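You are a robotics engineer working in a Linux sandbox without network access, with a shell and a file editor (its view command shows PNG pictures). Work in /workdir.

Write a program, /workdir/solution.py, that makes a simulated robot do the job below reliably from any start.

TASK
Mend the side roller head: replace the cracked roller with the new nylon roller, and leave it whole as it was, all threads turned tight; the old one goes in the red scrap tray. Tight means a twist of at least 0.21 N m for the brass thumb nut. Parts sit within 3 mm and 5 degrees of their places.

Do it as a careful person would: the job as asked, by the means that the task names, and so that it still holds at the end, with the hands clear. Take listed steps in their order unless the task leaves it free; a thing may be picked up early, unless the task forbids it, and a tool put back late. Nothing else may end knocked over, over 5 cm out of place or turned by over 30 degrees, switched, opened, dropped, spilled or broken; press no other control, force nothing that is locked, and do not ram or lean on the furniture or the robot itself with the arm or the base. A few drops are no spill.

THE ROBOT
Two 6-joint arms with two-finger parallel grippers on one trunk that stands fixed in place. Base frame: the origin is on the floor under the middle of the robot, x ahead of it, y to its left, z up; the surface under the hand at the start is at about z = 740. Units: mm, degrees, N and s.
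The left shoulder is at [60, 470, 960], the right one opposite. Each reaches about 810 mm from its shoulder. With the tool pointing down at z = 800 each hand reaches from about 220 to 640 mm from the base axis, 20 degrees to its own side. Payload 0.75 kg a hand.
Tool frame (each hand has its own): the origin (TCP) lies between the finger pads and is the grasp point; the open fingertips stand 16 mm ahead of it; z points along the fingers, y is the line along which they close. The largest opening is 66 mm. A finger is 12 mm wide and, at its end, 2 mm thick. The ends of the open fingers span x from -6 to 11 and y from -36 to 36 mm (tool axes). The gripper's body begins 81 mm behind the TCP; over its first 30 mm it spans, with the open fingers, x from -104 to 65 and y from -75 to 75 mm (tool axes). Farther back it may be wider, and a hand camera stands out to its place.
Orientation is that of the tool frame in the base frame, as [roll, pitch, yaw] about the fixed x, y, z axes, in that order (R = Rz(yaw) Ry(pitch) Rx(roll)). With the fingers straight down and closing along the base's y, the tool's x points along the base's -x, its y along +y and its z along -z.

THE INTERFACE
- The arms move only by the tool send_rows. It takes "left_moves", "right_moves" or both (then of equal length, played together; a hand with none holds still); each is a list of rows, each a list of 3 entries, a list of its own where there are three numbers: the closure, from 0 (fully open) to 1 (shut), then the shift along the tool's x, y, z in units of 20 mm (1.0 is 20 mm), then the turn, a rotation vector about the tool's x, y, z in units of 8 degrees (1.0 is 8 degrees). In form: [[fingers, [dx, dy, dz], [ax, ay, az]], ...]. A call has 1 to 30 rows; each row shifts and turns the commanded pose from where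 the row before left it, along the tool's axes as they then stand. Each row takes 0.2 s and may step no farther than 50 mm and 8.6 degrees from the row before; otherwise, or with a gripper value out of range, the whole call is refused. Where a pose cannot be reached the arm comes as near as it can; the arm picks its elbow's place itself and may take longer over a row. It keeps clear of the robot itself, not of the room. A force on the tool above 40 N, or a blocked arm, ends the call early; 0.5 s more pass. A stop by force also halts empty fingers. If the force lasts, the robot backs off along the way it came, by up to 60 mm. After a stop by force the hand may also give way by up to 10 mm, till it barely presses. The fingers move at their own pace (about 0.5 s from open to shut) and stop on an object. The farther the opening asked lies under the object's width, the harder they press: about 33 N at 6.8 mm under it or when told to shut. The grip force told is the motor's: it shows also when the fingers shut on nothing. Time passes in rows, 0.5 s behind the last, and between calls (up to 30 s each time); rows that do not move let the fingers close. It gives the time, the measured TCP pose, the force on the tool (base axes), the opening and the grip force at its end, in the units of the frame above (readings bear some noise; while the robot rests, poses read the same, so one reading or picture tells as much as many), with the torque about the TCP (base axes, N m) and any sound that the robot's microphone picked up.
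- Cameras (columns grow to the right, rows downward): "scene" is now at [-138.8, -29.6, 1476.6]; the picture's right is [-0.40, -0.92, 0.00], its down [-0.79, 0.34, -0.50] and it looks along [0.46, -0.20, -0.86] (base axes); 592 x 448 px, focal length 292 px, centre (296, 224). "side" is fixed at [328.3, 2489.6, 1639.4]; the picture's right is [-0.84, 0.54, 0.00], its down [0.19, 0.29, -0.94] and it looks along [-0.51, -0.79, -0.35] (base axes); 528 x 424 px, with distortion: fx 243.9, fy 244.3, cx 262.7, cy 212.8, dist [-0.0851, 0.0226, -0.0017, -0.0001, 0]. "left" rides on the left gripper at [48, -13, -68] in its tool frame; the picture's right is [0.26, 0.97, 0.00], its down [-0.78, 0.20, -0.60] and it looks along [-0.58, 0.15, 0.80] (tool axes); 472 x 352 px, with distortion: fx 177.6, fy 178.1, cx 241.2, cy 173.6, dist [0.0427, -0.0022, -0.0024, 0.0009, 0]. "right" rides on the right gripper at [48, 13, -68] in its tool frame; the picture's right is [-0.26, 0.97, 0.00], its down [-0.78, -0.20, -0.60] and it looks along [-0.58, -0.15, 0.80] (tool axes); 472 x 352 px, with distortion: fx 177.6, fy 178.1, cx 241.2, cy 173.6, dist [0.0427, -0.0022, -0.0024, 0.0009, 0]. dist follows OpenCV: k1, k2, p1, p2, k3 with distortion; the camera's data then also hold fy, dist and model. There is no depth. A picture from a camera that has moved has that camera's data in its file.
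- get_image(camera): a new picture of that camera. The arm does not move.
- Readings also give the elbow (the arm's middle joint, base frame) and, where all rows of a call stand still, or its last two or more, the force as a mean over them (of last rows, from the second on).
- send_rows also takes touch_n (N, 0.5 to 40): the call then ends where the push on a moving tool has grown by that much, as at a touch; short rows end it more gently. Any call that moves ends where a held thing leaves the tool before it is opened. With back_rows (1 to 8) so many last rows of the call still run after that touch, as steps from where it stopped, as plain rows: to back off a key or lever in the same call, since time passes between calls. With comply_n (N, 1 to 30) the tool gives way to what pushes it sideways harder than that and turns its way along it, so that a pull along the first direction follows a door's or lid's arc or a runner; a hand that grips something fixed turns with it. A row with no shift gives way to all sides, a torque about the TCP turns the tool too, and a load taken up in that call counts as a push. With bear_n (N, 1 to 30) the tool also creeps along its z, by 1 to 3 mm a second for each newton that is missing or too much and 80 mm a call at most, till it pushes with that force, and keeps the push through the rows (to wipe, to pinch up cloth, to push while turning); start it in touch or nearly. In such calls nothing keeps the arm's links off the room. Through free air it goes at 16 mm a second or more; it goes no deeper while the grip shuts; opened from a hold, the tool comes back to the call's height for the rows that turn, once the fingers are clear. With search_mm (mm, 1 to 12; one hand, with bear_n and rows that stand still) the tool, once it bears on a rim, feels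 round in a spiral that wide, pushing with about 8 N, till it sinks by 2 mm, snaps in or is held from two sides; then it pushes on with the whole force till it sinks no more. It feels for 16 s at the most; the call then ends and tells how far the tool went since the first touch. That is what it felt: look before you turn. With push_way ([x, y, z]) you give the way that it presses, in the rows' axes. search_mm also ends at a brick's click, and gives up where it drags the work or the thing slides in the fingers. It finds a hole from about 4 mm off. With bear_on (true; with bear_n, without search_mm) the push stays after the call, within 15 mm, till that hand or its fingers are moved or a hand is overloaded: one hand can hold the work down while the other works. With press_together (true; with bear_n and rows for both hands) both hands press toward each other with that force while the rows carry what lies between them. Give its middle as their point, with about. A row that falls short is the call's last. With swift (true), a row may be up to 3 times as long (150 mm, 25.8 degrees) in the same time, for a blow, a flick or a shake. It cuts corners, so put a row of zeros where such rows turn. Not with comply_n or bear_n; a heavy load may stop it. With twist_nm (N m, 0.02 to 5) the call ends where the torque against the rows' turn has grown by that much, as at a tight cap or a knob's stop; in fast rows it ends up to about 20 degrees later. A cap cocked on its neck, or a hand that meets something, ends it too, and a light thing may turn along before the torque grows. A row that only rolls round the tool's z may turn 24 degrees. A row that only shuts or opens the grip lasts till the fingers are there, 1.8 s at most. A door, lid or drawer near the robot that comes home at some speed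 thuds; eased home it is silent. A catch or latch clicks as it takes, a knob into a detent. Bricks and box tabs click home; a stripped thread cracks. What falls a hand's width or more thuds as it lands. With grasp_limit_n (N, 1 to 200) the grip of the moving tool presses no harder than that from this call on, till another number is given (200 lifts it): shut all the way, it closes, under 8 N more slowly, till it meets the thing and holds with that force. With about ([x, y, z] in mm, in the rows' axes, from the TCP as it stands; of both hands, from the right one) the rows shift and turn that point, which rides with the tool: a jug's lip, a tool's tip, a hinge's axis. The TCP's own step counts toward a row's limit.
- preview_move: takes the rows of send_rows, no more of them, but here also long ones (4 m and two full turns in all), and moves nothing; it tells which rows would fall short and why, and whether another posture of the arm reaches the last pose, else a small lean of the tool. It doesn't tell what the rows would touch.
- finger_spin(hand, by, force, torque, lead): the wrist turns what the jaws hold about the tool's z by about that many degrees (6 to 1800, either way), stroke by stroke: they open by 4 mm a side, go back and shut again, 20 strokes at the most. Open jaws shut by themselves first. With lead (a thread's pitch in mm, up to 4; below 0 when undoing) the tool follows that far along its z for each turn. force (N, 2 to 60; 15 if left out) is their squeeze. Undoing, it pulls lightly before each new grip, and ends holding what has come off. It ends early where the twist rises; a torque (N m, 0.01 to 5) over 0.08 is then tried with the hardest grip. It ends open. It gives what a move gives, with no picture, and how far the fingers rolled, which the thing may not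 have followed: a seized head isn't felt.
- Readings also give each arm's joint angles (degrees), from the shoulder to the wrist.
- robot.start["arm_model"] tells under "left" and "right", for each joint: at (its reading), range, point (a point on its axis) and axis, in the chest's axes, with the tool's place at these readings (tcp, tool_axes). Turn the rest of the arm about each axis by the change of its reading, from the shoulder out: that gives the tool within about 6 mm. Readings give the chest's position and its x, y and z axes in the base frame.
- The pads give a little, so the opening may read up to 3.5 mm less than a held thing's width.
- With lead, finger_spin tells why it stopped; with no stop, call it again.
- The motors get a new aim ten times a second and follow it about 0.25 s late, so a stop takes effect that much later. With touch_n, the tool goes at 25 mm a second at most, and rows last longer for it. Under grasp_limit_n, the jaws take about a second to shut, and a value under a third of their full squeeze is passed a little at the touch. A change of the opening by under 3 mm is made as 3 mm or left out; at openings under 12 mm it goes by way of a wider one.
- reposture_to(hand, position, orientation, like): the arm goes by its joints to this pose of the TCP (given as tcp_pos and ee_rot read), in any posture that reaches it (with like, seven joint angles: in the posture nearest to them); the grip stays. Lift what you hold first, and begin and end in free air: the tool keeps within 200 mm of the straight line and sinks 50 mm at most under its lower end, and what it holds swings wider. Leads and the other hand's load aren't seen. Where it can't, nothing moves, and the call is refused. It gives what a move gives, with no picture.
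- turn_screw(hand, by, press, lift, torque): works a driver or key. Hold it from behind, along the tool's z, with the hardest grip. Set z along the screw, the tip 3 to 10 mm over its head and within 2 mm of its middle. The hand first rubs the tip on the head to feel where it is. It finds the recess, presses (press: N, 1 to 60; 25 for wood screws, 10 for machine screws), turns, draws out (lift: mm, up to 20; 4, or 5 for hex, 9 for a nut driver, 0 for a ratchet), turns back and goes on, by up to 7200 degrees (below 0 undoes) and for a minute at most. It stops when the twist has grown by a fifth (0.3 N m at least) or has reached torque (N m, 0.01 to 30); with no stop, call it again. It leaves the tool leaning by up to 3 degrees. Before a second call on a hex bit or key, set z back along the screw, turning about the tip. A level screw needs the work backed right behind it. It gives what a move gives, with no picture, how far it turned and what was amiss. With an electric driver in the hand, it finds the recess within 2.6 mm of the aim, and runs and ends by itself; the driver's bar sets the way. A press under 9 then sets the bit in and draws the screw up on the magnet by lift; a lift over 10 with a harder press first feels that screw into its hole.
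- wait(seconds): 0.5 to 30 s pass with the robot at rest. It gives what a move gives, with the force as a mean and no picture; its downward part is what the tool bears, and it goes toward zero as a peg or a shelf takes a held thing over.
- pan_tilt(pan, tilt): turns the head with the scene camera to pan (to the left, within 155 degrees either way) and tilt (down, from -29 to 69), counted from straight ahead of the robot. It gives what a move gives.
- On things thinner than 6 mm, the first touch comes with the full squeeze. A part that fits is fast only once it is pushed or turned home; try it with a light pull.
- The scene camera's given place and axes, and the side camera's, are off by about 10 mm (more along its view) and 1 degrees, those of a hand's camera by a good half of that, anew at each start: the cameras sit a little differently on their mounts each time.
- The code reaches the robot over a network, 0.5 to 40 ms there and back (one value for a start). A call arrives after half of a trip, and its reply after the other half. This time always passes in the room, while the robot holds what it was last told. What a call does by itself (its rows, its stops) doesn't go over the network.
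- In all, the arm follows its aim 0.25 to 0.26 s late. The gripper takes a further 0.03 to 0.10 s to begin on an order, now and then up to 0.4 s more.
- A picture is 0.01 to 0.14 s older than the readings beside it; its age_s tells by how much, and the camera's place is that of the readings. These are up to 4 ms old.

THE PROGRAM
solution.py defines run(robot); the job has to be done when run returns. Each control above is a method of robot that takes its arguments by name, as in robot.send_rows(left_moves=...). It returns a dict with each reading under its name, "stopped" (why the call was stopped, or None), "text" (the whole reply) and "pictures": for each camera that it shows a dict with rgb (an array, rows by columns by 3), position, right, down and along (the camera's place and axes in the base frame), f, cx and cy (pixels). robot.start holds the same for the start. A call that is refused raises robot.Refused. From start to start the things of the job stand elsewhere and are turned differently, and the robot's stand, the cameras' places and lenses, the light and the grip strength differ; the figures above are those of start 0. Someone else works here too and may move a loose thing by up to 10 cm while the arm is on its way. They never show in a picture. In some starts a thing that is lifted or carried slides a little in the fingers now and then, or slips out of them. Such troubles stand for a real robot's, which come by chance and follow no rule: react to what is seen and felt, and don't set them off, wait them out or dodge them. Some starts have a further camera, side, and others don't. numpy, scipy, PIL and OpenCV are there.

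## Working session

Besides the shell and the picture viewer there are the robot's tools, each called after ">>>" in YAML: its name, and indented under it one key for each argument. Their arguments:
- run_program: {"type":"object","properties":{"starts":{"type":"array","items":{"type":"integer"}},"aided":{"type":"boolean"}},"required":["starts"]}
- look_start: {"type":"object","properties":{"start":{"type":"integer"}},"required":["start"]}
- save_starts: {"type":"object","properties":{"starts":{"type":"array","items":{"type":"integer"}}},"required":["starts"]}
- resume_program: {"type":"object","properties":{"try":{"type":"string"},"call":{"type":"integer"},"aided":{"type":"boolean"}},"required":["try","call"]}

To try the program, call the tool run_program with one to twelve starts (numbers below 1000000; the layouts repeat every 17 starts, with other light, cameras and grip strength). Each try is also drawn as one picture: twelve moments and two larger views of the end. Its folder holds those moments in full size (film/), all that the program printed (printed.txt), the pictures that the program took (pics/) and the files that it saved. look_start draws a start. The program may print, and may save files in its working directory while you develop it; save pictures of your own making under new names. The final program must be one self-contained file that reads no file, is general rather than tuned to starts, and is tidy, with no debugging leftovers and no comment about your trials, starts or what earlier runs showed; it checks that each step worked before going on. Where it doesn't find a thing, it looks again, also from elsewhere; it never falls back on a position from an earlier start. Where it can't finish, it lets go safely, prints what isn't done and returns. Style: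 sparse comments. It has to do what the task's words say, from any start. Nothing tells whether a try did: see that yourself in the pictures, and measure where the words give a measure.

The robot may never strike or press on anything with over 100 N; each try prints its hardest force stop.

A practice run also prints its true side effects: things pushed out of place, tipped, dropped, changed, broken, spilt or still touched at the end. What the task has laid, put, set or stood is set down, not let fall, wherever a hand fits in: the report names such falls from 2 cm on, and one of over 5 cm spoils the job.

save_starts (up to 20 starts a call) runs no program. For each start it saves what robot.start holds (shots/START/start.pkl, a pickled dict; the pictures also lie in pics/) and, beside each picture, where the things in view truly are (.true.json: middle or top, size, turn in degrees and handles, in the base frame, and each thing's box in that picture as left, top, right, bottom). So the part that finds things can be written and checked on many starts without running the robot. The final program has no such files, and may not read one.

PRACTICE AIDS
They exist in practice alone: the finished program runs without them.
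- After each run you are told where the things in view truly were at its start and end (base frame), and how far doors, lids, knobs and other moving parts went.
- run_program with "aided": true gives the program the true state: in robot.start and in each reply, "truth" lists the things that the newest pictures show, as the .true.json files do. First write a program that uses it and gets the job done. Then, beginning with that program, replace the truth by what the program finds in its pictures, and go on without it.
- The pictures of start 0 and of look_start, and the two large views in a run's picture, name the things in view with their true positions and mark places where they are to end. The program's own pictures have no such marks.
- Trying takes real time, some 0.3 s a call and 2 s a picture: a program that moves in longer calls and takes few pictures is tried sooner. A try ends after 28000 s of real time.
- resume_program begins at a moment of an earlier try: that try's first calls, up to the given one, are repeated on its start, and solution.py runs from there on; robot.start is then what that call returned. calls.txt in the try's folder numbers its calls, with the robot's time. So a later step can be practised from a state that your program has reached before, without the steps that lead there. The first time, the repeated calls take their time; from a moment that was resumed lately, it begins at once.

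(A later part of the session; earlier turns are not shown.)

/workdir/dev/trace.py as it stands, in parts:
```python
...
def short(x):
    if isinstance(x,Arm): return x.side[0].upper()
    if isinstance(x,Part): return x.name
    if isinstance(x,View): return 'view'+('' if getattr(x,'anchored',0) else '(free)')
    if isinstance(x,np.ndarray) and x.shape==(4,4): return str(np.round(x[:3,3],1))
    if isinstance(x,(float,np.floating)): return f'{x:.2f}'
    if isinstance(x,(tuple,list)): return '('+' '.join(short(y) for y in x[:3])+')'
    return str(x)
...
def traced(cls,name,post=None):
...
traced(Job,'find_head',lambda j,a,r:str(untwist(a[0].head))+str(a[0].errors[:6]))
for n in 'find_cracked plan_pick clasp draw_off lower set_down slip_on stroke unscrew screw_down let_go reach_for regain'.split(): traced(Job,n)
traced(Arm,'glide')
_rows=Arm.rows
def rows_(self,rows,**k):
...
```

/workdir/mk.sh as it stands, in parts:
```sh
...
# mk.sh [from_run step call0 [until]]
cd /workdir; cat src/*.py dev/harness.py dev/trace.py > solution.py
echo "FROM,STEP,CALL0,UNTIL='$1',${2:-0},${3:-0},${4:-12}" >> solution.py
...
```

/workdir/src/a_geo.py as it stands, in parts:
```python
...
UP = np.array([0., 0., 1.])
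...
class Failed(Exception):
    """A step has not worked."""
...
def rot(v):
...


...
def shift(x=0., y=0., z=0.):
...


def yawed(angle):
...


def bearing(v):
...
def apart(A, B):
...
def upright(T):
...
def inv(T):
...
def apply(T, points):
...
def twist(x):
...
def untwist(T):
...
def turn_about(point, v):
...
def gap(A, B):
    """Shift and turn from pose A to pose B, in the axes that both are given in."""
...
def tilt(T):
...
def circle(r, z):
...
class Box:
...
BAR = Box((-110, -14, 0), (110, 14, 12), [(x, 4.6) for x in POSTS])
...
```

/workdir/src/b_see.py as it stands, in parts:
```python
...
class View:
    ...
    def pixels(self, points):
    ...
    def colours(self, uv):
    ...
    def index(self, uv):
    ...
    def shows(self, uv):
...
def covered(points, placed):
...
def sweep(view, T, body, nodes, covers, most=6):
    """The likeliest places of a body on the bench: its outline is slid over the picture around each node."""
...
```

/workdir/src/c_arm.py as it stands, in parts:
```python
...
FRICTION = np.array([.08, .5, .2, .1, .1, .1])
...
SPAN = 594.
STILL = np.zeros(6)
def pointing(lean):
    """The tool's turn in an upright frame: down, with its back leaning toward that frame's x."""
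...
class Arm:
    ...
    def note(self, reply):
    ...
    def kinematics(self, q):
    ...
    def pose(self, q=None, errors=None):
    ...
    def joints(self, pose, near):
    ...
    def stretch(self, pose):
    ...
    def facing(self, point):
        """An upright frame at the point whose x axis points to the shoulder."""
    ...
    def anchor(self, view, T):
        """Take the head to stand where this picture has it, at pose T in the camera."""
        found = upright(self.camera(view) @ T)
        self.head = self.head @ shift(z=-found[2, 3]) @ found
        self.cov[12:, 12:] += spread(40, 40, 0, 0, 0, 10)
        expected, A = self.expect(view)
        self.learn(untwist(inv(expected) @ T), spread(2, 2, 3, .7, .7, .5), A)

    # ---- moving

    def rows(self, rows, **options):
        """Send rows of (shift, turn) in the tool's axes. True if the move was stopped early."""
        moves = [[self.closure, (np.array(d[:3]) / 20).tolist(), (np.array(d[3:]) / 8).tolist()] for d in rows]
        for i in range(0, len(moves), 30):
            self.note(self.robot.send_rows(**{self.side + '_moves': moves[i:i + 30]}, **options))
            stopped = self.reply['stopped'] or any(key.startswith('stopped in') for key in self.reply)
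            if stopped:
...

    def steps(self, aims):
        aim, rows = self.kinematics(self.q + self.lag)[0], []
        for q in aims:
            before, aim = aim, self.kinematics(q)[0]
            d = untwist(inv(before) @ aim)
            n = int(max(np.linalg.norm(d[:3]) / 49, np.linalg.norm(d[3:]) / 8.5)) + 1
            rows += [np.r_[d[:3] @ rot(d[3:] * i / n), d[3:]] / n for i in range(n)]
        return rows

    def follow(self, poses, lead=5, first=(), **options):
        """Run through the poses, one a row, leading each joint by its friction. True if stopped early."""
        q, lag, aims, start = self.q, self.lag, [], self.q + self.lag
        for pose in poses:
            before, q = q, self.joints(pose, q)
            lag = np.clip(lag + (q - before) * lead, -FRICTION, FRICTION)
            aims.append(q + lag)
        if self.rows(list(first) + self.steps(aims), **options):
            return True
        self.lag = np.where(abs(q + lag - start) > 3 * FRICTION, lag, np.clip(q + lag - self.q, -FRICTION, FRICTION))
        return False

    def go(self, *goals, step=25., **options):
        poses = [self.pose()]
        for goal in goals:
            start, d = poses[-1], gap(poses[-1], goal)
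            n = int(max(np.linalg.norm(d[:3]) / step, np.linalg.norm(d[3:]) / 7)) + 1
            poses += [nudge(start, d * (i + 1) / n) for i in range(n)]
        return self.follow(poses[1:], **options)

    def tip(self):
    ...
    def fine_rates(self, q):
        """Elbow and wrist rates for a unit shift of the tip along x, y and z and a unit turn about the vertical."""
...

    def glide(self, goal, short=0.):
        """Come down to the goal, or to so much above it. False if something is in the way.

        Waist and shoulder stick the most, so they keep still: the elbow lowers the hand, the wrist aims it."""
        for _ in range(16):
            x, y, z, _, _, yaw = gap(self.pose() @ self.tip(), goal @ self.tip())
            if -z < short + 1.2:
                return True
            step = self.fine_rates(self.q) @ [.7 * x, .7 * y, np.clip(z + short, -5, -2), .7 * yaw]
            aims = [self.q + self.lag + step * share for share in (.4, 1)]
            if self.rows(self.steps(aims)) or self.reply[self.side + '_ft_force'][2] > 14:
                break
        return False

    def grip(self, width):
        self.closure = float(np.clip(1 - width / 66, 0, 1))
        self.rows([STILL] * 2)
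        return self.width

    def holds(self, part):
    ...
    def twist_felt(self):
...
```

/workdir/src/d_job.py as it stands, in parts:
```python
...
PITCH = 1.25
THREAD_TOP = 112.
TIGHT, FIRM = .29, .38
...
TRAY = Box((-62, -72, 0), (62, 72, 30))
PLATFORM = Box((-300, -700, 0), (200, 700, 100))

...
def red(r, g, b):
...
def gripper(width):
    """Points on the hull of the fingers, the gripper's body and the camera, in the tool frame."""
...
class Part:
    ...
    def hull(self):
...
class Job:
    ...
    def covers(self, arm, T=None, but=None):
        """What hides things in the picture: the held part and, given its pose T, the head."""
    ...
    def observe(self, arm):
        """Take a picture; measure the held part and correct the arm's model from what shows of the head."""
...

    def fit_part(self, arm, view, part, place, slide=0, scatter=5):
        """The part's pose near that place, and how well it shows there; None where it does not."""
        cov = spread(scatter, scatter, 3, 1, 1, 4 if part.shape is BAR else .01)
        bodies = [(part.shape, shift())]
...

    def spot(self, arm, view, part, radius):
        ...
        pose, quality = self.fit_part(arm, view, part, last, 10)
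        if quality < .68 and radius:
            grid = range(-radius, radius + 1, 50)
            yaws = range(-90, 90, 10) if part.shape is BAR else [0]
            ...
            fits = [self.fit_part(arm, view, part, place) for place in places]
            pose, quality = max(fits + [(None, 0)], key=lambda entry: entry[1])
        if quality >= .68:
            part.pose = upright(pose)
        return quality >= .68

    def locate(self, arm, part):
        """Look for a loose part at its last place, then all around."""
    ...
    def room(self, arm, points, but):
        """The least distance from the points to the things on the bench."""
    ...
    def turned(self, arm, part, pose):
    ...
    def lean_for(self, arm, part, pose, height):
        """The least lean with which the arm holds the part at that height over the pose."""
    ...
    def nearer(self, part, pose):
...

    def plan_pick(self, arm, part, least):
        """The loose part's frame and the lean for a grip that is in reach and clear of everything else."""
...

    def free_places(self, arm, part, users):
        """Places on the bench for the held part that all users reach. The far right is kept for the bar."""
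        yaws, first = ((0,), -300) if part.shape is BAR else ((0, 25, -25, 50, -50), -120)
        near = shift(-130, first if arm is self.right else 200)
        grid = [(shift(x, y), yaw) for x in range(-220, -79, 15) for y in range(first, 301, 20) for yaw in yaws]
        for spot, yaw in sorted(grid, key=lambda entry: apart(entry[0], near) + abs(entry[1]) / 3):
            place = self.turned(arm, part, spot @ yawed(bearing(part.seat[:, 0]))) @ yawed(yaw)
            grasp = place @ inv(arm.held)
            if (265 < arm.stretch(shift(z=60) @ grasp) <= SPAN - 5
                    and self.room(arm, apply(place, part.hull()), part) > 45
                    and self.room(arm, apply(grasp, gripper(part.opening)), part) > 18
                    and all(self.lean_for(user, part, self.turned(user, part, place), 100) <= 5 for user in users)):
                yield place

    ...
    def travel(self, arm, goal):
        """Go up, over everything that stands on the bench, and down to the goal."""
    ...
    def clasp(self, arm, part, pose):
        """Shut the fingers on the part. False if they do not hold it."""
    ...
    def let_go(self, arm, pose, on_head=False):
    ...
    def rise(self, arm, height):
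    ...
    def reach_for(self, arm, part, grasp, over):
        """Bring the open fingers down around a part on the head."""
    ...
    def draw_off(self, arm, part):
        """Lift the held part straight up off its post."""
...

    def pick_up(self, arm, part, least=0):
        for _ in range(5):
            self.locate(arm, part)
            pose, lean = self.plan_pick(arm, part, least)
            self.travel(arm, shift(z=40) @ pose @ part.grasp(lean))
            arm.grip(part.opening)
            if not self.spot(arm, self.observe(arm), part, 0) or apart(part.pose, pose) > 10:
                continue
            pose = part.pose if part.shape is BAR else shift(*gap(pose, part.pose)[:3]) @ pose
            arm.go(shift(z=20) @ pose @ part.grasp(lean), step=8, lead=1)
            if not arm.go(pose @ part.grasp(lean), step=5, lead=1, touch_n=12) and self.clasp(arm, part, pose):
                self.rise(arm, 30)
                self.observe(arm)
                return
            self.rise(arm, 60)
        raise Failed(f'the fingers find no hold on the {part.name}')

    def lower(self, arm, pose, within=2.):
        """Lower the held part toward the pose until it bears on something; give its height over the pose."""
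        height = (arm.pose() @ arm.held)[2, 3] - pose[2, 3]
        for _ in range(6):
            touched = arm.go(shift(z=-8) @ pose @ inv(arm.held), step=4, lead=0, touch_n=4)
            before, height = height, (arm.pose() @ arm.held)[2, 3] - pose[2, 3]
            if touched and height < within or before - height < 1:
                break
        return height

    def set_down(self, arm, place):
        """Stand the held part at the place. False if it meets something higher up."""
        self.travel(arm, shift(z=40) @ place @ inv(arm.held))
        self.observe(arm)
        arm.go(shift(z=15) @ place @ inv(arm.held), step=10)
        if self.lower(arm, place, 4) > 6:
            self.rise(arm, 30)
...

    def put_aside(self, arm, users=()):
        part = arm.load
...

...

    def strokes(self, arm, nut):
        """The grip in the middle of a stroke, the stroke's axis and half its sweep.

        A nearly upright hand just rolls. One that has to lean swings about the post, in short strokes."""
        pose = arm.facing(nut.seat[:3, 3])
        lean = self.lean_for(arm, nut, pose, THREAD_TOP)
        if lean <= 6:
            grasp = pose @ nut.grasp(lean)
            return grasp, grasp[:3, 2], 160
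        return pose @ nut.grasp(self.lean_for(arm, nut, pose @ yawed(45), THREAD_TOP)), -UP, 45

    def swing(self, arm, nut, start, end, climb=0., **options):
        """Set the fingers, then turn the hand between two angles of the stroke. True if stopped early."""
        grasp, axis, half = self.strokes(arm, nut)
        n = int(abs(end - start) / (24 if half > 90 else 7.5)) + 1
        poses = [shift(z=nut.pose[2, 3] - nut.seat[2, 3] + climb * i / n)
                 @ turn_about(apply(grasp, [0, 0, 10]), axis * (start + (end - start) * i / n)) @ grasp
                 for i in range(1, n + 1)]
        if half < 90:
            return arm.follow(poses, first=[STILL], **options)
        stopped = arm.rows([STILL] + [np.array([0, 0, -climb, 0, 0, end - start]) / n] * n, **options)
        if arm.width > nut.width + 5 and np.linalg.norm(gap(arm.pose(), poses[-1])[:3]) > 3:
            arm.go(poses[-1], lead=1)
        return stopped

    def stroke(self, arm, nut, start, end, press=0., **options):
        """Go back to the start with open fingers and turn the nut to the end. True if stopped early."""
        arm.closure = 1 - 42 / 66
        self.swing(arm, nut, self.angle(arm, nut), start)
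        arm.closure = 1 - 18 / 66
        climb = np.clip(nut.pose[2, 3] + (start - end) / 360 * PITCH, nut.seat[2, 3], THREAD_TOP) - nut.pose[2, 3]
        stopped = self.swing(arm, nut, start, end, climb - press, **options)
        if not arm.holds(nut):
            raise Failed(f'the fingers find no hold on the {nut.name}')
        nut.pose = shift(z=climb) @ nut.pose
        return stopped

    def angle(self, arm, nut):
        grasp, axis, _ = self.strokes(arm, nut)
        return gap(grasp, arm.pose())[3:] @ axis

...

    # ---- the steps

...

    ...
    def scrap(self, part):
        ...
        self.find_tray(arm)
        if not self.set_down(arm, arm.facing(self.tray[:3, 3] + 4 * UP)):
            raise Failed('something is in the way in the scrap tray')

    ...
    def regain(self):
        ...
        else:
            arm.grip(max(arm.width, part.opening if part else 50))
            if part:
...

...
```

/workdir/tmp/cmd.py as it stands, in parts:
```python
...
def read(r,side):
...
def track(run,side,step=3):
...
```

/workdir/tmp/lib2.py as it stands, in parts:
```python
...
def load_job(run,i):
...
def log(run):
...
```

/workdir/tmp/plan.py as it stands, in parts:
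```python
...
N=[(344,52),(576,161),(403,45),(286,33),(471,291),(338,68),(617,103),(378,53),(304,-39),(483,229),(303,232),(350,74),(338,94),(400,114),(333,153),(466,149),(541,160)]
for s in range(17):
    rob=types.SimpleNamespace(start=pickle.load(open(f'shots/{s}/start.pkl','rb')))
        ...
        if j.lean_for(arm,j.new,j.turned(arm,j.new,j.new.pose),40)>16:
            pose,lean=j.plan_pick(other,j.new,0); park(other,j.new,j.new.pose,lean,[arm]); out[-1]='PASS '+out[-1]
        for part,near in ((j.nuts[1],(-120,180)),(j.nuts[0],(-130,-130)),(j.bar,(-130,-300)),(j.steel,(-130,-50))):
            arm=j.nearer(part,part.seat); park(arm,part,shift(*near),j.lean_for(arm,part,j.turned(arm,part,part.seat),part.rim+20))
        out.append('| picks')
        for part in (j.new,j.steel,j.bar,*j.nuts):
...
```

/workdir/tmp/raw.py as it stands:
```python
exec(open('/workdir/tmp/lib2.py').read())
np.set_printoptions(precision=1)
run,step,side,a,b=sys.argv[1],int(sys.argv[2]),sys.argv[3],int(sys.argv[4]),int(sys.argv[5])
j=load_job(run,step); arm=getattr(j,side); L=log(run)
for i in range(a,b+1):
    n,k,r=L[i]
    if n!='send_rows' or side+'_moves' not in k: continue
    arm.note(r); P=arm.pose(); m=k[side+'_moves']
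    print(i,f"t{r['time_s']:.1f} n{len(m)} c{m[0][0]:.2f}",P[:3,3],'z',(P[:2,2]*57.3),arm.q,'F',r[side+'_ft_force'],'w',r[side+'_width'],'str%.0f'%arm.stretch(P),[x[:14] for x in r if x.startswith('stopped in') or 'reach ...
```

```bash
cd /workdir && python tmp/raw.py 021_start1 3 left 46 56; python tmp/cmd.py 021_start1 left 46 56; echo; python tmp/raw.py 021_start7 3 left 30 46;  python tmp/cmd.py 021_start7 left 30 46
```

```text
46 t55.4 n1 c0.26 [ -0.7  85.3 149.9] z [ 3.6 -4.6] [50.8 55.1 33.9 -3.7 84.3  0.1] F [1.4, -1.9, 1.1] w 48.8 str594 []
47 t56.5 n2 c0.26 [ -0.6  85.  146.5] z [ 3.7 -4.7] [50.8 55.1 34.7 -3.7 83.5  0.2] F [1.4, -1.5, 1.3] w 48.8 str594 []
48 t57.4 n2 c0.26 [ -1.6  86.3 137.4] z [ 3.4 -4.4] [50.8 55.1 36.5 -3.7 82.1  0.2] F [2.3, -2.7, 0.9] w 48.8 str592 []
49 t58.3 n2 c0.26 [ -0.7  86.5 130.1] z [ 3.8 -4.5] [50.8 54.9 38.1 -3.9 80.3  0.1] F [1.1, -3.7, 0.4] w 48.8 str590 []
50 t59.3 n2 c0.26 [ -0.8  85.6 129.8] z [ 3.8 -4.6] [50.8 55.  38.  -3.9 80.2  0.1] F [1.1, -1.5, 0.2] w 48.8 str590 []
51 t60.4 n2 c0.26 [ -0.4  84.8 129.1] z [ 4.  -4.8] [50.9 55.  38.2 -3.9 79.7  0.2] F [1.7, -2.4, 1.0] w 48.8 str590 []
52 t61.4 n2 c0.26 [ -1.3  84.7 126.6] z [ 3.9 -4.8] [50.9 55.  38.7 -3.8 79.4  0.3] F [1.8, -2.4, 1.2] w 48.8 str589 []
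53 t63.8 n8 c0.36 [-31.5  75.  121.7] z [ 0.8 -3.3] [  53.3   54.7   40.    -2.6   81.3 -144.9] F [-3.5, 5.0, -1.0] w 44.5 str587 ['stopped in row']
54 t65.0 n2 c0.36 [-33.6  77.5 121.1] z [ 0.4 -2.4] [  53.4   54.9   39.8   -2.8   82.4 -152.1] F [-1.5, 3.2, 2.5] w 42.1 str588 ['stopped in row']
55 t68.8 n15 c0.73 [-34.2  76.4 120.4] z [ 0.4 -2.6] [ 53.5  54.9  39.9  -2.7  82.1 167.1] F [2.7, -4.8, -0.1] w 17.9 str587 []
56 t69.9 n3 c0.73 [-34.2  76.5 120.3] z [ 0.4 -2.5] [ 53.5  54.9  39.9  -2.7  82.  167.3] F [2.6, -4.0, 0.2] w 17.9 str587 []
46 n1 c0.26 cmd-meas [-2.8 -3.8 -0.8] dq [ 0.6 -0.7  1.5 -0.5 -1.6 -0.1] F [1.4, -1.9, 1.1] 
47 n2 c0.26 cmd-meas [-3.  -3.4 -2.4] dq [ 0.6 -0.6  1.6 -0.4 -1.6 -0.1] F [1.4, -1.5, 1.3] 
48 n2 c0.26 cmd-meas [-2.2 -4.3  1.7] dq [ 0.6 -0.5  0.7 -0.5 -1.  -0.1] F [2.3, -2.7, 0.9] 
49 n2 c0.26 cmd-meas [-2.7 -5.   3.9] dq [ 0.6 -0.3 -0.1 -0.3 -0.4 -0.1] F [1.1, -3.7, 0.4] 
50 n2 c0.26 cmd-meas [-2.7 -4.8  1.7] dq [ 0.5 -0.4  0.6 -0.1 -1.  -0. ] F [1.1, -1.5, 0.2] 
51 n2 c0.26 cmd-meas [-3.2 -4.2  0.2] dq [ 0.5 -0.4  0.7 -0.  -1.  -0.1] F [1.7, -2.4, 1.0] 
52 n2 c0.26 cmd-meas [-2.7 -3.7  0.7] dq [ 0.5 -0.4  0.6 -0.1 -0.8 -0.2] F [1.8, -2.4, 1.2] 
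53 n8 c0.36 cmd-meas [0. 0. 0.] dq [0. 0. 0. 0. 0. 0.] F [-3.5, 5.0, -1.0] STOP
54 n2 c0.36 cmd-meas [0. 0. 0.] dq [0. 0. 0. 0. 0. 0.] F [-1.5, 3.2, 2.5] STOP
55 n15 c0.73 cmd-meas [0.5 1.1 1.9] dq [-0.1 -0.1 -0.2 -0.1  0.4  0.8] F [2.7, -4.8, -0.1] 
56 n3 c0.73 cmd-meas [0.5 1.  2. ] dq [-0.1 -0.1 -0.2 -0.1  0.4  0.6] F [2.6, -4.0, 0.2] 

30 t34.2 n1 c0.26 [ -4.3  89.4 143.7] z [ 14.  -14.5] [46.6 48.  50.4 -1.9 61.2  0.2] F [-4.0, 4.8, 0.1] w 48.8 str570 []
31 t35.4 n2 c0.26 [ -3.6  87.5 141.2] z [ 14.3 -15. ] [46.6 48.2 50.8 -1.7 60.1 -0.2] F [0.7, -0.9, 1.4] w 48.8 str570 []
32 t36.3 n2 c0.26 [ -2.8  87.4 138.7] z [ 14.4 -15. ] [46.6 48.4 50.9 -1.8 59.7 -0.1] F [0.8, 0.6, 1.1] w 48.8 str569 []
33 t37.2 n2 c0.26 [ -4.6  89.7 125.9] z [ 14.6 -14.7] [46.7 48.4 53.4 -2.3 57.3  0.8] F [2.4, -2.1, 0.9] w 48.8 str565 []
34 t39.7 n8 c0.36 [ -0.9  89.2 128.6] z [ -0.4 -21.6] [ 41.1  56.4  37.6  15.9  72.6 -53.4] F [-4.9, 4.3, -0.6] w 41.9 str589 []
35 t43.3 n14 c0.73 [ -3.9  85.4 128.9] z [21.4 -0.7] [ 51.9  56.4  37.4 -19.2  72.5  53.7] F [-4.8, 6.8, 0.7] w 29.0 str590 []
36 t47.0 n13 c0.36 [  0.5  90.1 125.8] z [ -0.5 -21.1] [ 41.   57.2  36.4  15.5  73.4 -53.4] F [-5.5, 4.6, -0.5] w 41.9 str591 []
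37 t50.6 n14 c0.73 [ -4.5  85.4 125.9] z [21.  -0.2] [ 52.   57.3  36.2 -19.2  73.6  53.7] F [-7.3, 7.9, 2.0] w 29.0 str591 []
38 t55.0 n14 c0.36 [  0.2  88.2 121.7] z [ -0.3 -21.3] [ 41.2  57.4  36.9  15.6  72.4 -54.1] F [-5.2, 5.1, 0.7] w 41.9 str590 []
39 t58.5 n14 c0.73 [ -2.8  85.6 123.1] z [21.2 -0.7] [ 51.8  57.   37.4 -19.1  72.   53.6] F [-0.5, 3.3, -1.3] w 28.7 str590 []
40 t61.9 n13 c0.36 [ -2.3  90.4 124.4] z [ -0.9 -20.7] [ 41.2  57.1  36.9  15.4  73.5 -53. ] F [-5.6, 5.3, -0.2] w 41.9 str590 []
41 t65.5 n14 c0.73 [ -6.1  85.2 124.7] z [20.6 -0.2] [ 52.   57.4  36.2 -18.8  73.7  53.7] F [-7.9, 9.5, 0.8] w 28.4 str591 []
42 t69.1 n14 c0.36 [  0.7  88.4 125.4] z [ -0.1 -21.1] [ 41.3  57.3  36.3  15.2  72.9 -53.6] F [-6.2, 5.2, -0.5] w 42.2 str591 []
43 t72.8 n14 c0.73 [ -1.5  85.4 125.2] z [21.5 -0.7] [ 51.8  57.1  36.8 -19.3  72.4  53.7] F [-4.2, 5.4, 0.7] w 28.4 str590 []
44 t76.9 n14 c0.36 [ -2.8  88.1 122.8] z [ -0.6 -20.9] [ 41.4  57.1  37.1  15.4  72.8 -53.2] F [-5.4, 4.3, 0.5] w 42.2 str590 []
45 t80.5 n14 c0.73 [ -4.1  85.4 123.4] z [20.9 -0.6] [ 51.9  57.1  37.  -18.9  72.6  53.7] F [-1.4, 3.5, 0.4] w 28.4 str590 []
46 t83.8 n14 c0.36 [ -1.   91.4 125.3] z [ -0.8 -20.6] [ 41.1  57.2  36.4  15.2  73.9 -53.5] F [-2.4, 1.8, -0.1] w 42.2 str591 []
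30 n1 c0.26 cmd-meas [-0.3 -0.4 -3.1] dq [ 0.1  0.2  0.2 -0.3 -0.3 -0.1] F [-4.0, 4.8, 0.1] 
31 n2 c0.26 cmd-meas [-0.5  0.9 -5.6] dq [ 0.1  0.1  0.9 -0.6 -0.9  0.3] F [0.7, -0.9, 1.4] 
32 n2 c0.26 cmd-meas [-1.2  1.7 -8.1] dq [ 0.1 -0.1  1.7 -0.6 -1.5  0.6] F [0.8, 0.6, 1.1] 
33 n2 c0.26 cmd-meas [ 0.1  0.4 -0.3] dq [ 0.  -0.   0.1 -0.2 -0.1 -0.1] F [2.4, -2.1, 0.9] 
34 n8 c0.36 cmd-meas [ 1.9  1.7 -1.7] dq [-0.2  0.2 -0.  -0.2 -0.1 -0.4] F [-4.9, 4.3, -0.6] 
35 n14 c0.73 cmd-meas [ 0.7  1.  -3.5] dq [ 0.1  0.3  0.1 -0.7 -0.1  0.1] F [-4.8, 6.8, 0.7] 
36 n13 c0.36 cmd-meas [ 0.6  1.  -1.9] dq [-0.  -0.1  0.6 -0.2 -0.5 -0.3] F [-5.5, 4.6, -0.5] 
37 n14 c0.73 cmd-meas [-0.1  0.3 -3.9] dq [ 0.1 -0.3  1.4 -0.7 -1.2  0.2] F [-7.3, 7.9, 2.0] 
38 n14 c0.36 cmd-meas [ 0.6  1.8 -1.9] dq [-0.1 -0.1  0.4 -0.1 -0.2 -0.2] F [-5.2, 5.1, 0.7] 
39 n14 c0.73 cmd-meas [-1.9  1.2 -3.4] dq [ 0.2  0.4 -0.1 -0.5  0.6  0.3] F [-0.5, 3.3, -1.3] 
40 n13 c0.36 cmd-meas [ 0.5  1.1 -2.5] dq [-0.  -0.   0.5 -0.2 -0.4 -0.2] F [-5.6, 5.3, -0.2] 
41 n14 c0.73 cmd-meas [ 1.6  0.5 -1.9] dq [ 0.1 -0.3  1.2 -1.1 -1.2  0.3] F [-7.9, 9.5, 0.8] 
42 n14 c0.36 cmd-meas [ 1.7  1.8 -3.5] dq [-0.2 -0.   0.7 -0.1 -0.7 -0.5] F [-6.2, 5.2, -0.5] 
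43 n14 c0.73 cmd-meas [-1.6  0.8 -4.5] dq [ 0.2  0.   0.8 -0.5 -0.3  0.3] F [-4.2, 5.4, 0.7] 
44 n14 c0.36 cmd-meas [ 1.6  2.9 -2.4] dq [-0.3  0.   0.4  0.  -0.1 -0.5] F [-5.4, 4.3, 0.5] 
45 n14 c0.73 cmd-meas [ 0.   2.6 -1.8] dq [ 0.  -0.2  0.8 -0.6 -0.2 -0.1] F [-1.4, 3.5, 0.4] 
46 n14 c0.36 cmd-meas [ 1.1  1.8 -2.7] dq [-0.2 -0.2  0.8  0.  -0.6 -0.4] F [-2.4, 1.8, -0.1] 
```

```bash
cd /workdir && cat > tmp/both.py <<'E'
exec(open('/workdir/tmp/cmd.py').read().split("if __name__")[0])
run,step,side,a,b=sys.argv[1],int(sys.argv[2]),sys.argv[3],int(sys.argv[4]),int(sys.argv[5])
arm=getattr(load_job(run,step),side); L=log(run)
for i,n,c,g,dq,F,st in track(run,side,step):
    if a<=i<=b:
        arm.note(L[i][2]); print(i,f'n{n} c{c:.2f}',arm.pose()[:3,3],arm.q[[0,1,2,5]],'dq',dq[:3],'F',F,'STOP'*st)
E
python tmp/both.py 021_start9 3 left 49 70; echo; python tmp/both.py 021_start6 3 left 49 66;  echo; python tmp/both.py 021_start5 3 left 32 50
```

```text
49 n2 c0.26 [  0.5  84.7 134.6] [47.1 49.2 47.6  0.3] dq [-0.2 -0.3  1.6] F [0.5, -1.0, 1.1] 
50 n2 c0.26 [ -1.   84.  129.7] [47.1 49.2 48.6  0.3] dq [-0.2 -0.3  1.5] F [1.0, -1.2, 1.2] 
51 n2 c0.26 [ -1.2  84.6 127.7] [47.1 49.2 49.   0.4] dq [-0.2 -0.3  1.5] F [-0.9, 1.1, 2.2] 
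52 n8 c0.36 [  1.7  88.  120.9] [  46.8   49.6   49.6 -159.6] dq [ 0.1 -0.7  0.9] F [2.2, -3.1, 0.4] 
53 n1 c0.36 [ -3.8  84.5 122.4] [  47.4   49.1   50.3 -159.8] dq [-0.1 -1.9  1.1] F [5.1, -5.9, 0.0] 
54 n15 c0.73 [ -0.7  85.1 124.8] [ 47.2  48.9  50.2 159.9] dq [ 0.1 -1.8  1. ] F [9.4, -8.6, -1.0] 
55 n15 c0.36 [ -3.9  84.9 124.8] [  47.5   48.8   50.4 -158.7] dq [-0.1 -1.7  0.9] F [-0.7, 1.6, -2.1] 
56 n1 c0.36 [ -0.1  85.  128.4] [  47.1   48.7   49.9 -160.2] dq [-0.2 -1.7  0.5] F [-1.5, 0.7, -1.2] 
57 n15 c0.73 [ -0.2  84.3 129.9] [ 47.1  48.6  49.7 159.3] dq [-0.2 -1.8  0.6] F [2.2, -2.3, -2.8] 
58 n15 c0.36 [  1.3  83.4 133.8] [  47.1   48.4   49.4 -158.8] dq [-0.2 -1.5  0.9] F [1.2, -0.2, -1.1] 
59 n1 c0.36 [ -0.5  85.7 132.6] [  47.1   48.4   49.6 -159.8] dq [-0.  -1.2  1.5] F [3.0, -2.9, -0.4] 
60 n15 c0.73 [ -0.9  86.2 132.2] [ 47.1  48.3  49.9 159.3] dq [-0.1 -1.1  1. ] F [4.7, -5.5, 2.6] 
61 n15 c0.36 [ -1.8  86.7 133.1] [  47.1   48.2   49.9 -158.7] dq [-0.1 -1.1  1.1] F [-1.1, 2.2, -1.0] 
62 n15 c0.73 [ -0.9  86.4 134.2] [ 47.1  48.2  49.7 160.7] dq [-0.1 -1.1  1.2] F [0.4, -0.5, 2.7] 
63 n15 c0.36 [ -1.7  86.5 133.3] [  47.2   48.2   49.9 -158.8] dq [-0.2 -1.1  1. ] F [1.9, -2.0, -0.6] 
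64 n15 c0.73 [ -1.1  86.7 134.3] [ 47.1  48.2  49.7 160.2] dq [-0.1 -1.1  1. ] F [0.5, 1.1, 0.3] 
65 n15 c0.36 [ -2.3  85.6 135.8] [  47.2   48.2   49.4 -158.9] dq [-0.2 -1.1  1.3] F [-1.8, 2.2, -1.4] 
66 n1 c0.36 [ -0.7  85.8 135.7] [  47.1   48.1   49.6 -160. ] dq [-0.2 -0.5  1.1] F [-0.1, 0.9, 0.9] 
67 n15 c0.73 [ -0.4  85.3 137. ] [ 47.2  48.1  49.3 159.8] dq [-0.2 -0.6  1.2] F [-3.3, 1.2, 5.5] 
68 n15 c0.36 [ -0.   85.  135.4] [  47.2   48.2   49.5 -158.9] dq [-0.2 -0.7  1.1] F [-1.3, 0.5, -0.8] 
69 n15 c0.73 [ -0.   84.9 136. ] [ 47.2  48.4  49.  160.3] dq [-0.2 -0.9  1.5] F [-0.8, 0.6, 0.9] 
70 n15 c0.36 [  0.   85.6 134.3] [  47.2   48.3   49.4 -158.4] dq [-0.2 -0.8  1.1] F [1.4, -1.8, 0.0] 

49 n2 c0.26 [ -0.9  87.9 127.6] [48.3 55.1 37.6 -1.8] dq [-0.1 -2.1  2.6] F [4.0, -4.9, 0.2] 
50 n8 c0.36 [ -2.   89.1 123.6] [  48.4   55.1   38.4 -161.6] dq [-0.1 -2.1  1.9] F [1.4, -1.7, -2.1] 
51 n1 c0.36 [ -1.6  85.4 132.3] [  48.6   55.7   35.5 -161.6] dq [-0.1 -0.7  1.5] F [-5.1, 4.8, -0.7] 
52 n15 c0.73 [ -1.1  85.9 132.6] [ 48.6  56.3  34.3 157.7] dq [-0.1 -1.3  2.6] F [-0.9, 0.6, 3.5] 
53 n15 c0.36 [ -0.9  84.8 133.1] [  48.6   56.6   33.7 -160.7] dq [-0.  -1.6  3.2] F [-0.2, -0.2, 0.4] 
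54 n1 c0.36 [ -2.   86.5 123.9] [  48.6   56.4   35.7 -161.6] dq [-0.2 -2.   2.8] F [4.5, -3.9, -0.1] 
55 n15 c0.73 [ -1.2  86.8 123.6] [ 48.5  56.5  35.7 157.5] dq [-0.1 -2.1  2.7] F [-0.1, 0.1, 0.1] 
56 n15 c0.36 [ -1.3  86.6 127.3] [  48.5   56.4   35.  -160.7] dq [-0.1 -2.1  3.3] F [0.0, -1.5, 0.4] 
57 n1 c0.36 [ -1.   87.1 126.5] [  48.4   56.4   35.2 -161.9] dq [-0.1 -2.6  3. ] F [1.3, -2.4, -0.9] 
58 n15 c0.73 [ -1.6  86.7 127.6] [ 48.5  55.7  36.5 157.6] dq [-0.2 -1.9  1.7] F [4.4, -6.3, -0.5] 
59 n15 c0.36 [ -1.2  86.5 133.6] [  48.5   55.7   35.2 -160.6] dq [-0.1 -2.   3. ] F [4.3, -2.6, 0.1] 
60 n15 c0.73 [ -1.5  86.3 135.3] [ 48.5  55.6  35.3 158.7] dq [-0.2 -1.8  2.8] F [0.1, -1.2, -6.0] 
61 n15 c0.36 [ -1.5  86.9 133.8] [  48.5   55.5   35.7 -161.2] dq [-0.1 -1.8  2.4] F [3.2, -3.7, 0.9] 
62 n15 c0.73 [ -1.3  86.6 135.7] [ 48.5  55.8  34.6 158.2] dq [-0.2 -2.2  3.3] F [-0.9, 0.3, -4.5] 
63 n15 c0.36 [ -1.8  87.6 133.6] [  48.5   55.6   35.5 -161.2] dq [-0.1 -1.9  2.4] F [-2.1, 1.2, -1.4] 
64 n15 c0.73 [ -1.9  87.5 136.2] [ 48.5  55.2  35.8 158.7] dq [-0.1 -1.6  2. ] F [-2.6, 2.7, 0.0] 
65 n15 c0.36 [ -0.9  87.5 139.9] [  48.4   55.1   35.3 -161.2] dq [-0.  -1.5  2.6] F [-4.2, 3.9, -0.6] 
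66 n1 c0.36 [ -1.   87.1 130.1] [  48.4   56.5   34.3 -161.8] dq [ 0.1 -0.9  2.4] F [-4.9, 4.7, -0.7] 
```

```bash
cd /workdir && cp -r src tmp/src_021 && python - <<'E'
import re
def sub(path, old, new):
    s=open(path).read(); assert s.count(old)==1, (path, old[:60], s.count(old)); open(path,'w').write(s.replace(old,new))
def between(path, a, b, new):
    s=open(path).read(); i=s.index(a); j=s.index(b,i); open(path,'w').write(s[:i]+new+s[j:])
A='src/c_arm.py'; J='src/d_job.py'
between(A,'    def steps(self, aims):','    def go(self','''    def steps(self, aims):
        """The rows that lead from the first set of joint angles through the others."""
        poses, rows = [self.kinematics(q)[0] for q in aims], []
        for before, after in zip(poses, poses[1:]):
            d = untwist(inv(before) @ after)
            n = int(max(np.linalg.norm(d[:3]) / 49, np.linalg.norm(d[3:]) / 8.5)) + 1
            rows += [np.r_[d[:3] @ rot(d[3:] * i / n), d[3:]] / n for i in range(n)]
        return rows

    def follow(self, poses, lead=5, origin=None, first=(), **options):
        """Run through the poses, one a row, leading each joint by its friction. True if stopped early.

        With an origin the rows count from there and take no notice of the readings."""
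        q, lag = self.q if origin is None else self.joints(origin, self.q), self.lag
        aims = [q + lag]
        for pose in poses:
            before, q = q, self.joints(pose, q)
            lag = np.clip(lag + (q - before) * lead, -FRICTION, FRICTION)
            aims.append(q + lag)
        if self.rows(list(first) + self.steps(aims), **options):
            return True
        behind = aims[-1] - self.q
        behind[1] += (behind[2] - lag[2]) / 2
        stuck = (abs(aims[-1] - aims[0]) < 3 * FRICTION) & (origin is None)
        self.lag = np.where(stuck, np.clip(behind, -FRICTION, FRICTION), lag)
        return False

''')
between(A,'    def glide(self','    def grip(self','''    def miss(self, goal):
        return gap(self.pose() @ self.tip(), goal @ self.tip())[[0, 1, 2, 5]]

    def trim(self, way):
        """Shift the tip a little along x, y and z and turn it about the vertical. True if stopped early.

        Waist and shoulder stick the most, so they keep still: the elbow lowers the hand, the wrist aims it."""
        step = self.fine_rates(self.q) @ way
        return self.rows(self.steps([self.q + self.lag + step * share for share in (0, .4, 1)]))

    def glide(self, goal, short=0.):
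        """Come down to the goal, or to so much above it. False if something is in the way."""
        for _ in range(16):
            x, y, z, yaw = self.miss(goal)
            if -z < short + 1.2:
                return True
            stopped = self.trim([.7 * x, .7 * y, np.clip(z + short, -5, -2), .7 * yaw])
            if stopped or self.reply[self.side + '_ft_force'][2] > 14:
                break
        return False

''')
sub(J,"PLATFORM = Box((-300, -700, 0), (200, 700, 100))","PLATFORM = Box((-300, -700, 0), (170, 700, 160))")
between(J,'    def strokes(self','    # ---- the steps','''    def strokes(self, arm, nut):
        """The grip in the middle of a stroke, the stroke's axis and half its sweep.

        A nearly upright hand just rolls. One that has to lean swings about the post, in short strokes."""
        pose = arm.facing(nut.seat[:3, 3])
        lean = self.lean_for(arm, nut, pose, THREAD_TOP)
        if lean <= 6:
            grasp = pose @ nut.grasp(lean)
            return grasp, grasp[:3, 2], 160
        return pose @ nut.grasp(self.lean_for(arm, nut, pose @ yawed(45), THREAD_TOP)), -UP, 45

    def stroke_pose(self, arm, nut, angle, climb=0.):
        """The hand at that angle of a stroke. It grips a seated nut higher up, to keep off the tie bar."""
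        grasp, axis, _ = self.strokes(arm, nut)
        height = max(nut.pose[2, 3] + climb - nut.seat[2, 3], 2)
        return shift(z=height) @ turn_about(apply(grasp, [0, 0, 10]), axis * angle) @ grasp

    def angle(self, arm, nut):
        grasp, axis, _ = self.strokes(arm, nut)
        return gap(grasp, arm.pose())[3:] @ axis

    def swing(self, arm, nut, start, end, climb=0., press=0., **options):
        """Set the fingers, then turn the hand between two angles of the stroke. True if stopped early."""
        rolls = self.strokes(arm, nut)[2] > 90
        n = int(abs(end - start) / (24 if rolls else 7.5)) + 1
        poses = [shift(z=-press * t) @ self.stroke_pose(arm, nut, start + (end - start) * t, climb * t)
                 for t in np.linspace(0, 1, n + 1)]
        if not rolls:
            return arm.follow(poses[1:], origin=poses[0], first=[STILL], **options)
        row = np.array([0, 0, poses[0][2, 3] - poses[-1][2, 3], 0, 0, end - start]) / n
        return arm.rows([STILL] + [row] * n, **options)

    def swing_open(self, arm, nut, angle):
        arm.closure = 1 - 42 / 66
        if self.swing(arm, nut, self.angle(arm, nut), angle, twist_nm=.2):
            raise Failed(f'the fingers have caught on something beside the {nut.name}')

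    def stroke(self, arm, nut, start, end, **options):
        """Go back to the start with open fingers and turn the nut to the end. True if stopped early."""
        self.swing_open(arm, nut, start)
        for allowed in (2, 4, 4):
            miss = arm.miss(self.stroke_pose(arm, nut, start)) * [1, 1, 1, 0]
            if np.linalg.norm(miss) > allowed:
                arm.trim(.6 * miss)
        arm.closure = 1 - 18 / 66
        climb = np.clip(nut.pose[2, 3] + (start - end) / 360 * PITCH, nut.seat[2, 3], THREAD_TOP) - nut.pose[2, 3]
        stopped = self.swing(arm, nut, start, end, climb, **options)
        if not arm.holds(nut):
            raise Failed(f'the fingers find no hold on the {nut.name}')
        nut.pose = shift(z=climb) @ nut.pose
        return stopped

    def reach_for_nut(self, arm, nut):
        """The hand stops a little high, as it settles once the wrist turns."""
        self.reach_for(arm, nut, shift(z=4) @ self.stroke_pose(arm, nut, 0), nut.pose[2, 3] + 16)
        return self.strokes(arm, nut)[2]

    def unscrew(self, arm, nut):
        half = self.reach_for_nut(arm, nut)
        for turns in (max(THREAD_TOP - nut.pose[2, 3], 0) / PITCH + .7, 1, 1, 2, 2):
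            for _ in range(int(np.ceil((360 * turns - half) / (2 * half)))):
                self.stroke(arm, nut, half, -half)
            self.stroke(arm, nut, half, 0)
            before = arm.pose()
            arm.go(shift(z=24) @ before, step=5, touch_n=10)
            if arm.pose()[2, 3] > before[2, 3] + 6:
                nut.on_head = False
                arm.load, arm.held = nut, inv(before) @ arm.facing(nut.pose[:3, 3])
                return self.draw_off(arm, nut)
        raise Failed(f'the {nut.name} does not come off')

    def screw_down(self, arm, nut):
        """Run the nut down, then tighten it in small steps. True if it has taken the twist."""
        half = self.reach_for_nut(arm, nut)
        for i in range(int(9 * 180 / half)):
            if self.stroke(arm, nut, -half, half, press=2 * (2 * i * half < 360), twist_nm=.15):
                break
        self.stroke(arm, nut, -30, -22)
        felt = [0]
        while len(felt) < 15 and felt[-1] < FIRM:
            arm.rows([np.r_[0, 0, 0, -4 * arm.pose()[2, :3]], STILL])
            felt.append(arm.twist_felt())
        self.swing_open(arm, nut, 0)
        self.rise(arm, 45)
        return max(felt) > TIGHT

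''')
between(J,'    def plan_pick(self','    def free_places','''    def ease(self, arm, part, grasp):
        """The room that the open hand has at a grasp on the bench; none if the arm is ill placed for it."""
        if not 265 < arm.stretch(shift(z=40) @ grasp) <= SPAN:
            return 0
        return self.room(arm, apply(grasp, gripper(part.opening)), part)

    def plan_pick(self, arm, part, least):
        """A grasp on the loose part, and whether it will do for carrying it or only for pulling it clear."""
        pose = self.turned(arm, part, part.pose)
        yaws = (0,) if part.shape is BAR else range(-150, 151, 25)
        choices = sorted((lean + abs(yaw) / 5, yaw, lean) for yaw in yaws for lean in range(least, least + 17, 2))
        for margin in (12, 6):
            for _, yaw, lean in choices:
                if self.ease(arm, part, pose @ yawed(yaw) @ part.grasp(lean)) > margin:
                    return pose @ yawed(yaw), part.grasp(lean), True
        spots = [shift(x) for x in range(-90, 91, 30)] if part.shape is BAR else [yawed(yaw) for yaw in yaws]
        grasp = max((spot @ part.grasp(lean) for spot in spots for lean in range(-10, 41, 5)),
                    key=lambda grasp: min(self.ease(arm, part, pose @ grasp), 20) - tilt(grasp @ pointing(0)) / 20)
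        if self.ease(arm, part, pose @ grasp) < 1:
            raise Failed(f'the {part.name} lies where the {arm.side} hand cannot take it')
        return pose, grasp, False

''')
between(J,'    def free_places','    # ---- moving','''    def free_places(self, arm, part, users):
        """Places on the bench for the held part that all users reach. The far right is kept for the bar."""
        yaws, first = ((0,), -300) if part.shape is BAR else ((0, 25, -25, 50, -50), -120)
        near = shift(-110, first if arm is self.right else 200)
        grid = [(shift(x, y), yaw) for x in range(-215, -79, 15) for y in range(first, 301, 20) for yaw in yaws]
        for spot, yaw in sorted(grid, key=lambda entry: apart(entry[0], near) + abs(entry[1]) / 3):
            place = self.turned(arm, part, spot @ yawed(bearing(part.seat[:, 0]))) @ yawed(yaw)
            if (self.ease(arm, part, shift(z=20) @ place @ inv(arm.held)) and self.ease(arm, part, place @ inv(arm.held)) > 18
                    and self.room(arm, apply(place, part.hull()), part) > 45
                    and all(self.lean_for(user, part, self.turned(user, part, place), 100) <= 5 for user in users)):
                yield place

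''')
between(J,'    def pick_up(self','    def lower(self','''    def pick_up(self, arm, part, least=0):
        for _ in range(6):
            self.locate(arm, part)
            pose, grasp, carries = self.plan_pick(arm, part, least)
            self.travel(arm, shift(z=40) @ pose @ grasp)
            arm.grip(part.opening)
            if not self.spot(arm, self.observe(arm), part, 0) or apart(part.pose, pose) > 10:
                continue
            pose = part.pose if part.shape is BAR else shift(*gap(pose, part.pose)[:3]) @ pose
            arm.go(shift(z=20) @ pose @ grasp, step=8, lead=1)
            if not arm.go(pose @ grasp, step=5, lead=1, touch_n=12) and self.clasp(arm, part, pose):
                if carries:
                    self.rise(arm, 30)
                    self.observe(arm)
                    return
                self.pull_clear(arm)
            self.rise(arm, 60)
        raise Failed(f'the fingers find no hold on the {part.name}')

    def pull_clear(self, arm):
        """Slide the gripped part along the bench to where there is most room, and let go of it."""
        part, grasp = arm.load, arm.pose()

        def room_after(move):
            return min(self.ease(arm, part, move @ grasp), self.room(arm, apply(move @ grasp @ arm.held, part.hull()), part))

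        ways = [rot([0, 0, angle])[:, 0] for angle in range(0, 360, 20)]
        way = max(ways, key=lambda way: sum(room_after(shift(*way * far)) for far in (15, 30, 45, 60)))
        arm.go(shift(*way * 60) @ grasp, step=6, lead=1, touch_n=15)
        pose = upright(arm.pose() @ arm.held)
        self.let_go(arm, shift(z=-pose[2, 3]) @ pose)

''')
between(J,'    def set_down(self','    def put_aside','''    def set_down(self, arm, place, ground=None):
        """Stand the held part at the place. False if the ground there has another colour or lies higher."""
        self.travel(arm, shift(z=45) @ place @ inv(arm.held))
        view = self.observe(arm)
        if ground and ground(*self.colours_around(arm, view, place).T).mean() < .85:
            return False
        arm.go(shift(z=15) @ place @ inv(arm.held), step=10)
        if self.lower(arm, place, 4) > 6:
            self.rise(arm, 30)
            return False
        self.let_go(arm, upright(arm.pose() @ arm.held))
        self.rise(arm, 45)
        return True

''')
sub(J,'''    def fit_part(self''','''    def colours_around(self, arm, view, place):
        points = apply(view.T @ place, np.vstack([circle(r, 0)[0] for r in (15, 30, 45)]))
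        uv = view.pixels(points)
        return view.colours(uv[view.shows(uv) & ~covered(points, self.covers(arm))]) + 5

    def fit_part(self''')
sub(J,'''        if not self.set_down(arm, arm.facing(self.tray[:3, 3] + 4 * UP)):
            raise Failed('something is in the way in the scrap tray')''','''        if not self.set_down(arm, arm.facing(self.tray[:3, 3] + 4 * UP), red):
            raise Failed('the scrap tray is not free below the hand')''')
sub(J,'''        if quality < .68 and radius:
            grid''','''        if quality < .68 and radius:
            grid''')
sub(J,'''        if quality >= .68:
            part.pose = upright(pose)
        return quality >= .68''','''        found = quality >= .68 or quality >= .6 and apart(pose, last) < 12
        if found:
            part.pose = upright(pose)
        return found''')
sub(J,"arm.grip(max(arm.width, part.opening if part else 50))","arm.grip(arm.width + 10)")
s=open('dev/trace.py').read()
s=s.replace("'find_cracked plan_pick clasp","'find_cracked plan_pick pull_clear swing_open clasp").replace("traced(Arm,'glide')","traced(Arm,'glide')\ntraced(Job,'colours_around',lambda j,a,r:f'n{len(r)} red{red(*r.T).mean():.2f}')")
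s=s.replace("    if isinstance(x,(float","    if isinstance(x,np.ndarray): return 'array'\n    if isinstance(x,(float")
open('dev/trace.py','w').write(s)
E
sed -i 's/pose,lean=j.plan_pick(other,j.new,0); park(other,j.new,j.new.pose,lean,\[arm\])/pose,g,ok=j.plan_pick(other,j.new,0); lean=round(tilt(g@pointing(0))); park(other,j.new,j.new.pose,lean,[arm])/; s/pose,lean=j.plan_pick(arm,part,least); out.append(f.{least}>{lean}.)/pose,g,ok=j.plan_pick(arm,part,least); out.append(f"{least}>{tilt(g@pointing(0)):.0f}"+"!"*(not ok))/' tmp/plan.py; python tmp/plan.py
```

```text
0 (450, -20) new[-106.   72.] l0[-125.  200.] r0[-125. -120.] r7[-110. -300.] r5[-155.  -40.] | picks 6>12 5>5 8>8 0>0 0>0 0.2s
1 (450, -70) new[126. 231.] PASS l4[-140.  140.] l7[-95. 220.] r0[-125. -120.] r0[-110. -300.] r0[-155.  -40.] | picks 0>2 0>0 0>0 0>0 7>7 0.5s
2 (500, -120) new[-97. 165.] r12[-140. -120.] r0[-185.  -60.] r0[-110. -300.] r0[-155.   20.] | picks 0>10 0>0 0>0 0>0 12>12 0.6s
3 (450, -70) new[-164.  103.] l7[-110.  200.] r0[-125. -120.] r0[-110. -300.] r0[-155.  -40.] | picks 0>0 0>0 0>0 0>0 7>7 0.3s
4 (450, -20) new[ 21. 311.] PASS l0[-155.  100.] l0[-125.  200.] r0[-125. -120.] r7[-110. -300.] r5[-155.  -40.] | picks 6>6 5>5 8>8 0>0 0>0 1.2s
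5 (450, -170) new[-112.  238.] r0[-140. -120.] r0[-155.  -40.] r0[-110. -300.] r0[-140.   60.] | picks 0>6 0>0 0>0 0>0 0>2 0.6s
6 (450, -70) new[167. 173.] PASS l25[-140.  140.] l7[-95. 220.] r0[-125. -120.] r0[-110. -300.] r0[-155.  -40.] | picks 0>2 0>0 0>0 0>0 7>7 0.6s
7 (500, -70) new[-122.  123.] l16[-110.  220.] r0[-125. -120.] r7[-110. -300.] r5[-185.  -60.] | picks 6>6 5>5 8>8 0>0 16>16 0.2s
8 (450, -20) new[-146.  -19.] l0[-125.  200.] r0[-125. -120.] r7[-110. -300.] r5[-155.   80.] | picks 6>6 5>5 8>8 0>0 0>0 0.4s
9 (450, -20) new[ 33. 249.] PASS l0[-155.  100.] l0[-125.  200.] r0[-125. -120.] r7[-110. -300.] r5[-155.  -40.] | picks 6>6 5>5 8>8 0>0 0>0 1.4s
10 (450, -70) new[-147.  302.] PASS l0[-140.  140.] l7[-95. 220.] r0[-125. -120.] r0[-110. -300.] r0[-155.  -40.] | picks 0>2 0>0 0>0 0>0 7>7 0.5s
11 (450, -20) new[-100.   94.] l0[-125.  200.] r0[-125. -120.] r7[-110. -300.] r5[-155.  -40.] | picks 6>12 5>5 8>8 0>0 0>0 0.2s
12 (450, -70) new[-112.  164.] l7[-110.  260.] r0[-125. -120.] r0[-110. -300.] r0[-155.  -40.] | picks 0>12 0>0 0>0 0>0 7>7 0.3s
13 (450, -70) new[-50. 184.] PASS l8[-155.  140.] l7[-110.  220.] r0[-125. -120.] r0[-110. -300.] r0[-155.  -40.] | picks 0>0 0>0 0>0 0>0 7>7 0.6s
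14 (450, -70) new[-117.  223.] PASS l0[-140.  140.] l7[-95. 220.] r0[-125. -120.] r0[-110. -300.] r0[-155.  -40.] | picks 0>2 0>0 0>0 0>0 7>7 0.4s
15 (450, -70) new[ 16. 219.] PASS l0[-140.  140.] l7[-95. 220.] r0[-125. -120.] r0[-110. -300.] r0[-155.  -40.] | picks 0>2 0>0 0>0 0>0 7>7 0.4s
16 (500, -70) new[ 41. 230.] PASS l0[-185.  140.] l16[-110.  200.] r0[-125. -120.] r7[-110. -300.] r5[-185.  -60.] | picks 6>6 5>5 8>8 0>0 16>16 0.7s
```

```bash
cd /workdir && python - <<'E'
s=open('src/d_job.py').read()
s=s.replace("pose, quality = max(fits + [(None, 0)], key=lambda entry: entry[1])","pose, quality = max(fits + [(pose, quality)], key=lambda entry: entry[1])")
open('src/d_job.py','w').write(s)
p=open('tmp/plan.py').read()
head=p[:p.index("        out.append('| picks')")]
open('tmp/moves.py','w').write(head.replace("for s in range(17):","rng=np.random.default_rng(0); import collections; C=collections.Counter()\nfor s in (0,1,2,5,7):")+'''
        j.old.on_head=False; j.old.pose=j.tray
        for part in (j.new,j.steel,j.bar,*j.nuts):
            arm=j.nearer(part,part.seat); least=j.lean_for(arm,part,j.turned(arm,part,part.seat),part.rim+26); home=part.pose
            for k in range(25):
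                a=rng.uniform(0,6.28); part.pose=shift(*rng.uniform(50,100)*np.array([np.cos(a),np.sin(a)]))@home
                if j.room(arm,apply(part.pose,part.hull()),part)<12: continue
                if j.lean_for(arm,part,j.turned(arm,part,part.pose),40)>30: C[part.name,'far']+=1; continue
                try: C[part.name,j.plan_pick(arm,part,least)[2]]+=1
                except Failed: C[part.name,'FAIL']+=1; print(s,part.name,part.pose[:2,3],'base x',part.pose[0,3]+h[0],'room',round(j.room(arm,apply(part.pose,part.hull()),part)))
            part.pose=home; part.on_head=True
    except Failed as e: print(e)
for k in sorted(C,key=str): print(k,C[k])
''')
E
time python tmp/moves.py
```

```text
1 steel roller [-244.  -58.] base x 206.15176606789942 room 13
5 tie bar [-204. -310.] base x 246.0670927476528 room 62
('left thumb nut', False) 9
('left thumb nut', True) 110
('nylon roller', 'far') 4
('nylon roller', False) 23
('nylon roller', True) 61
('right thumb nut', False) 20
('right thumb nut', True) 83
('steel roller', 'FAIL') 1
('steel roller', False) 21
('steel roller', True) 72
('tie bar', 'FAIL') 1
('tie bar', False) 33
('tie bar', True) 35
real	0m15.437s
user	0m15.548s
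sys	0m0.076s
```

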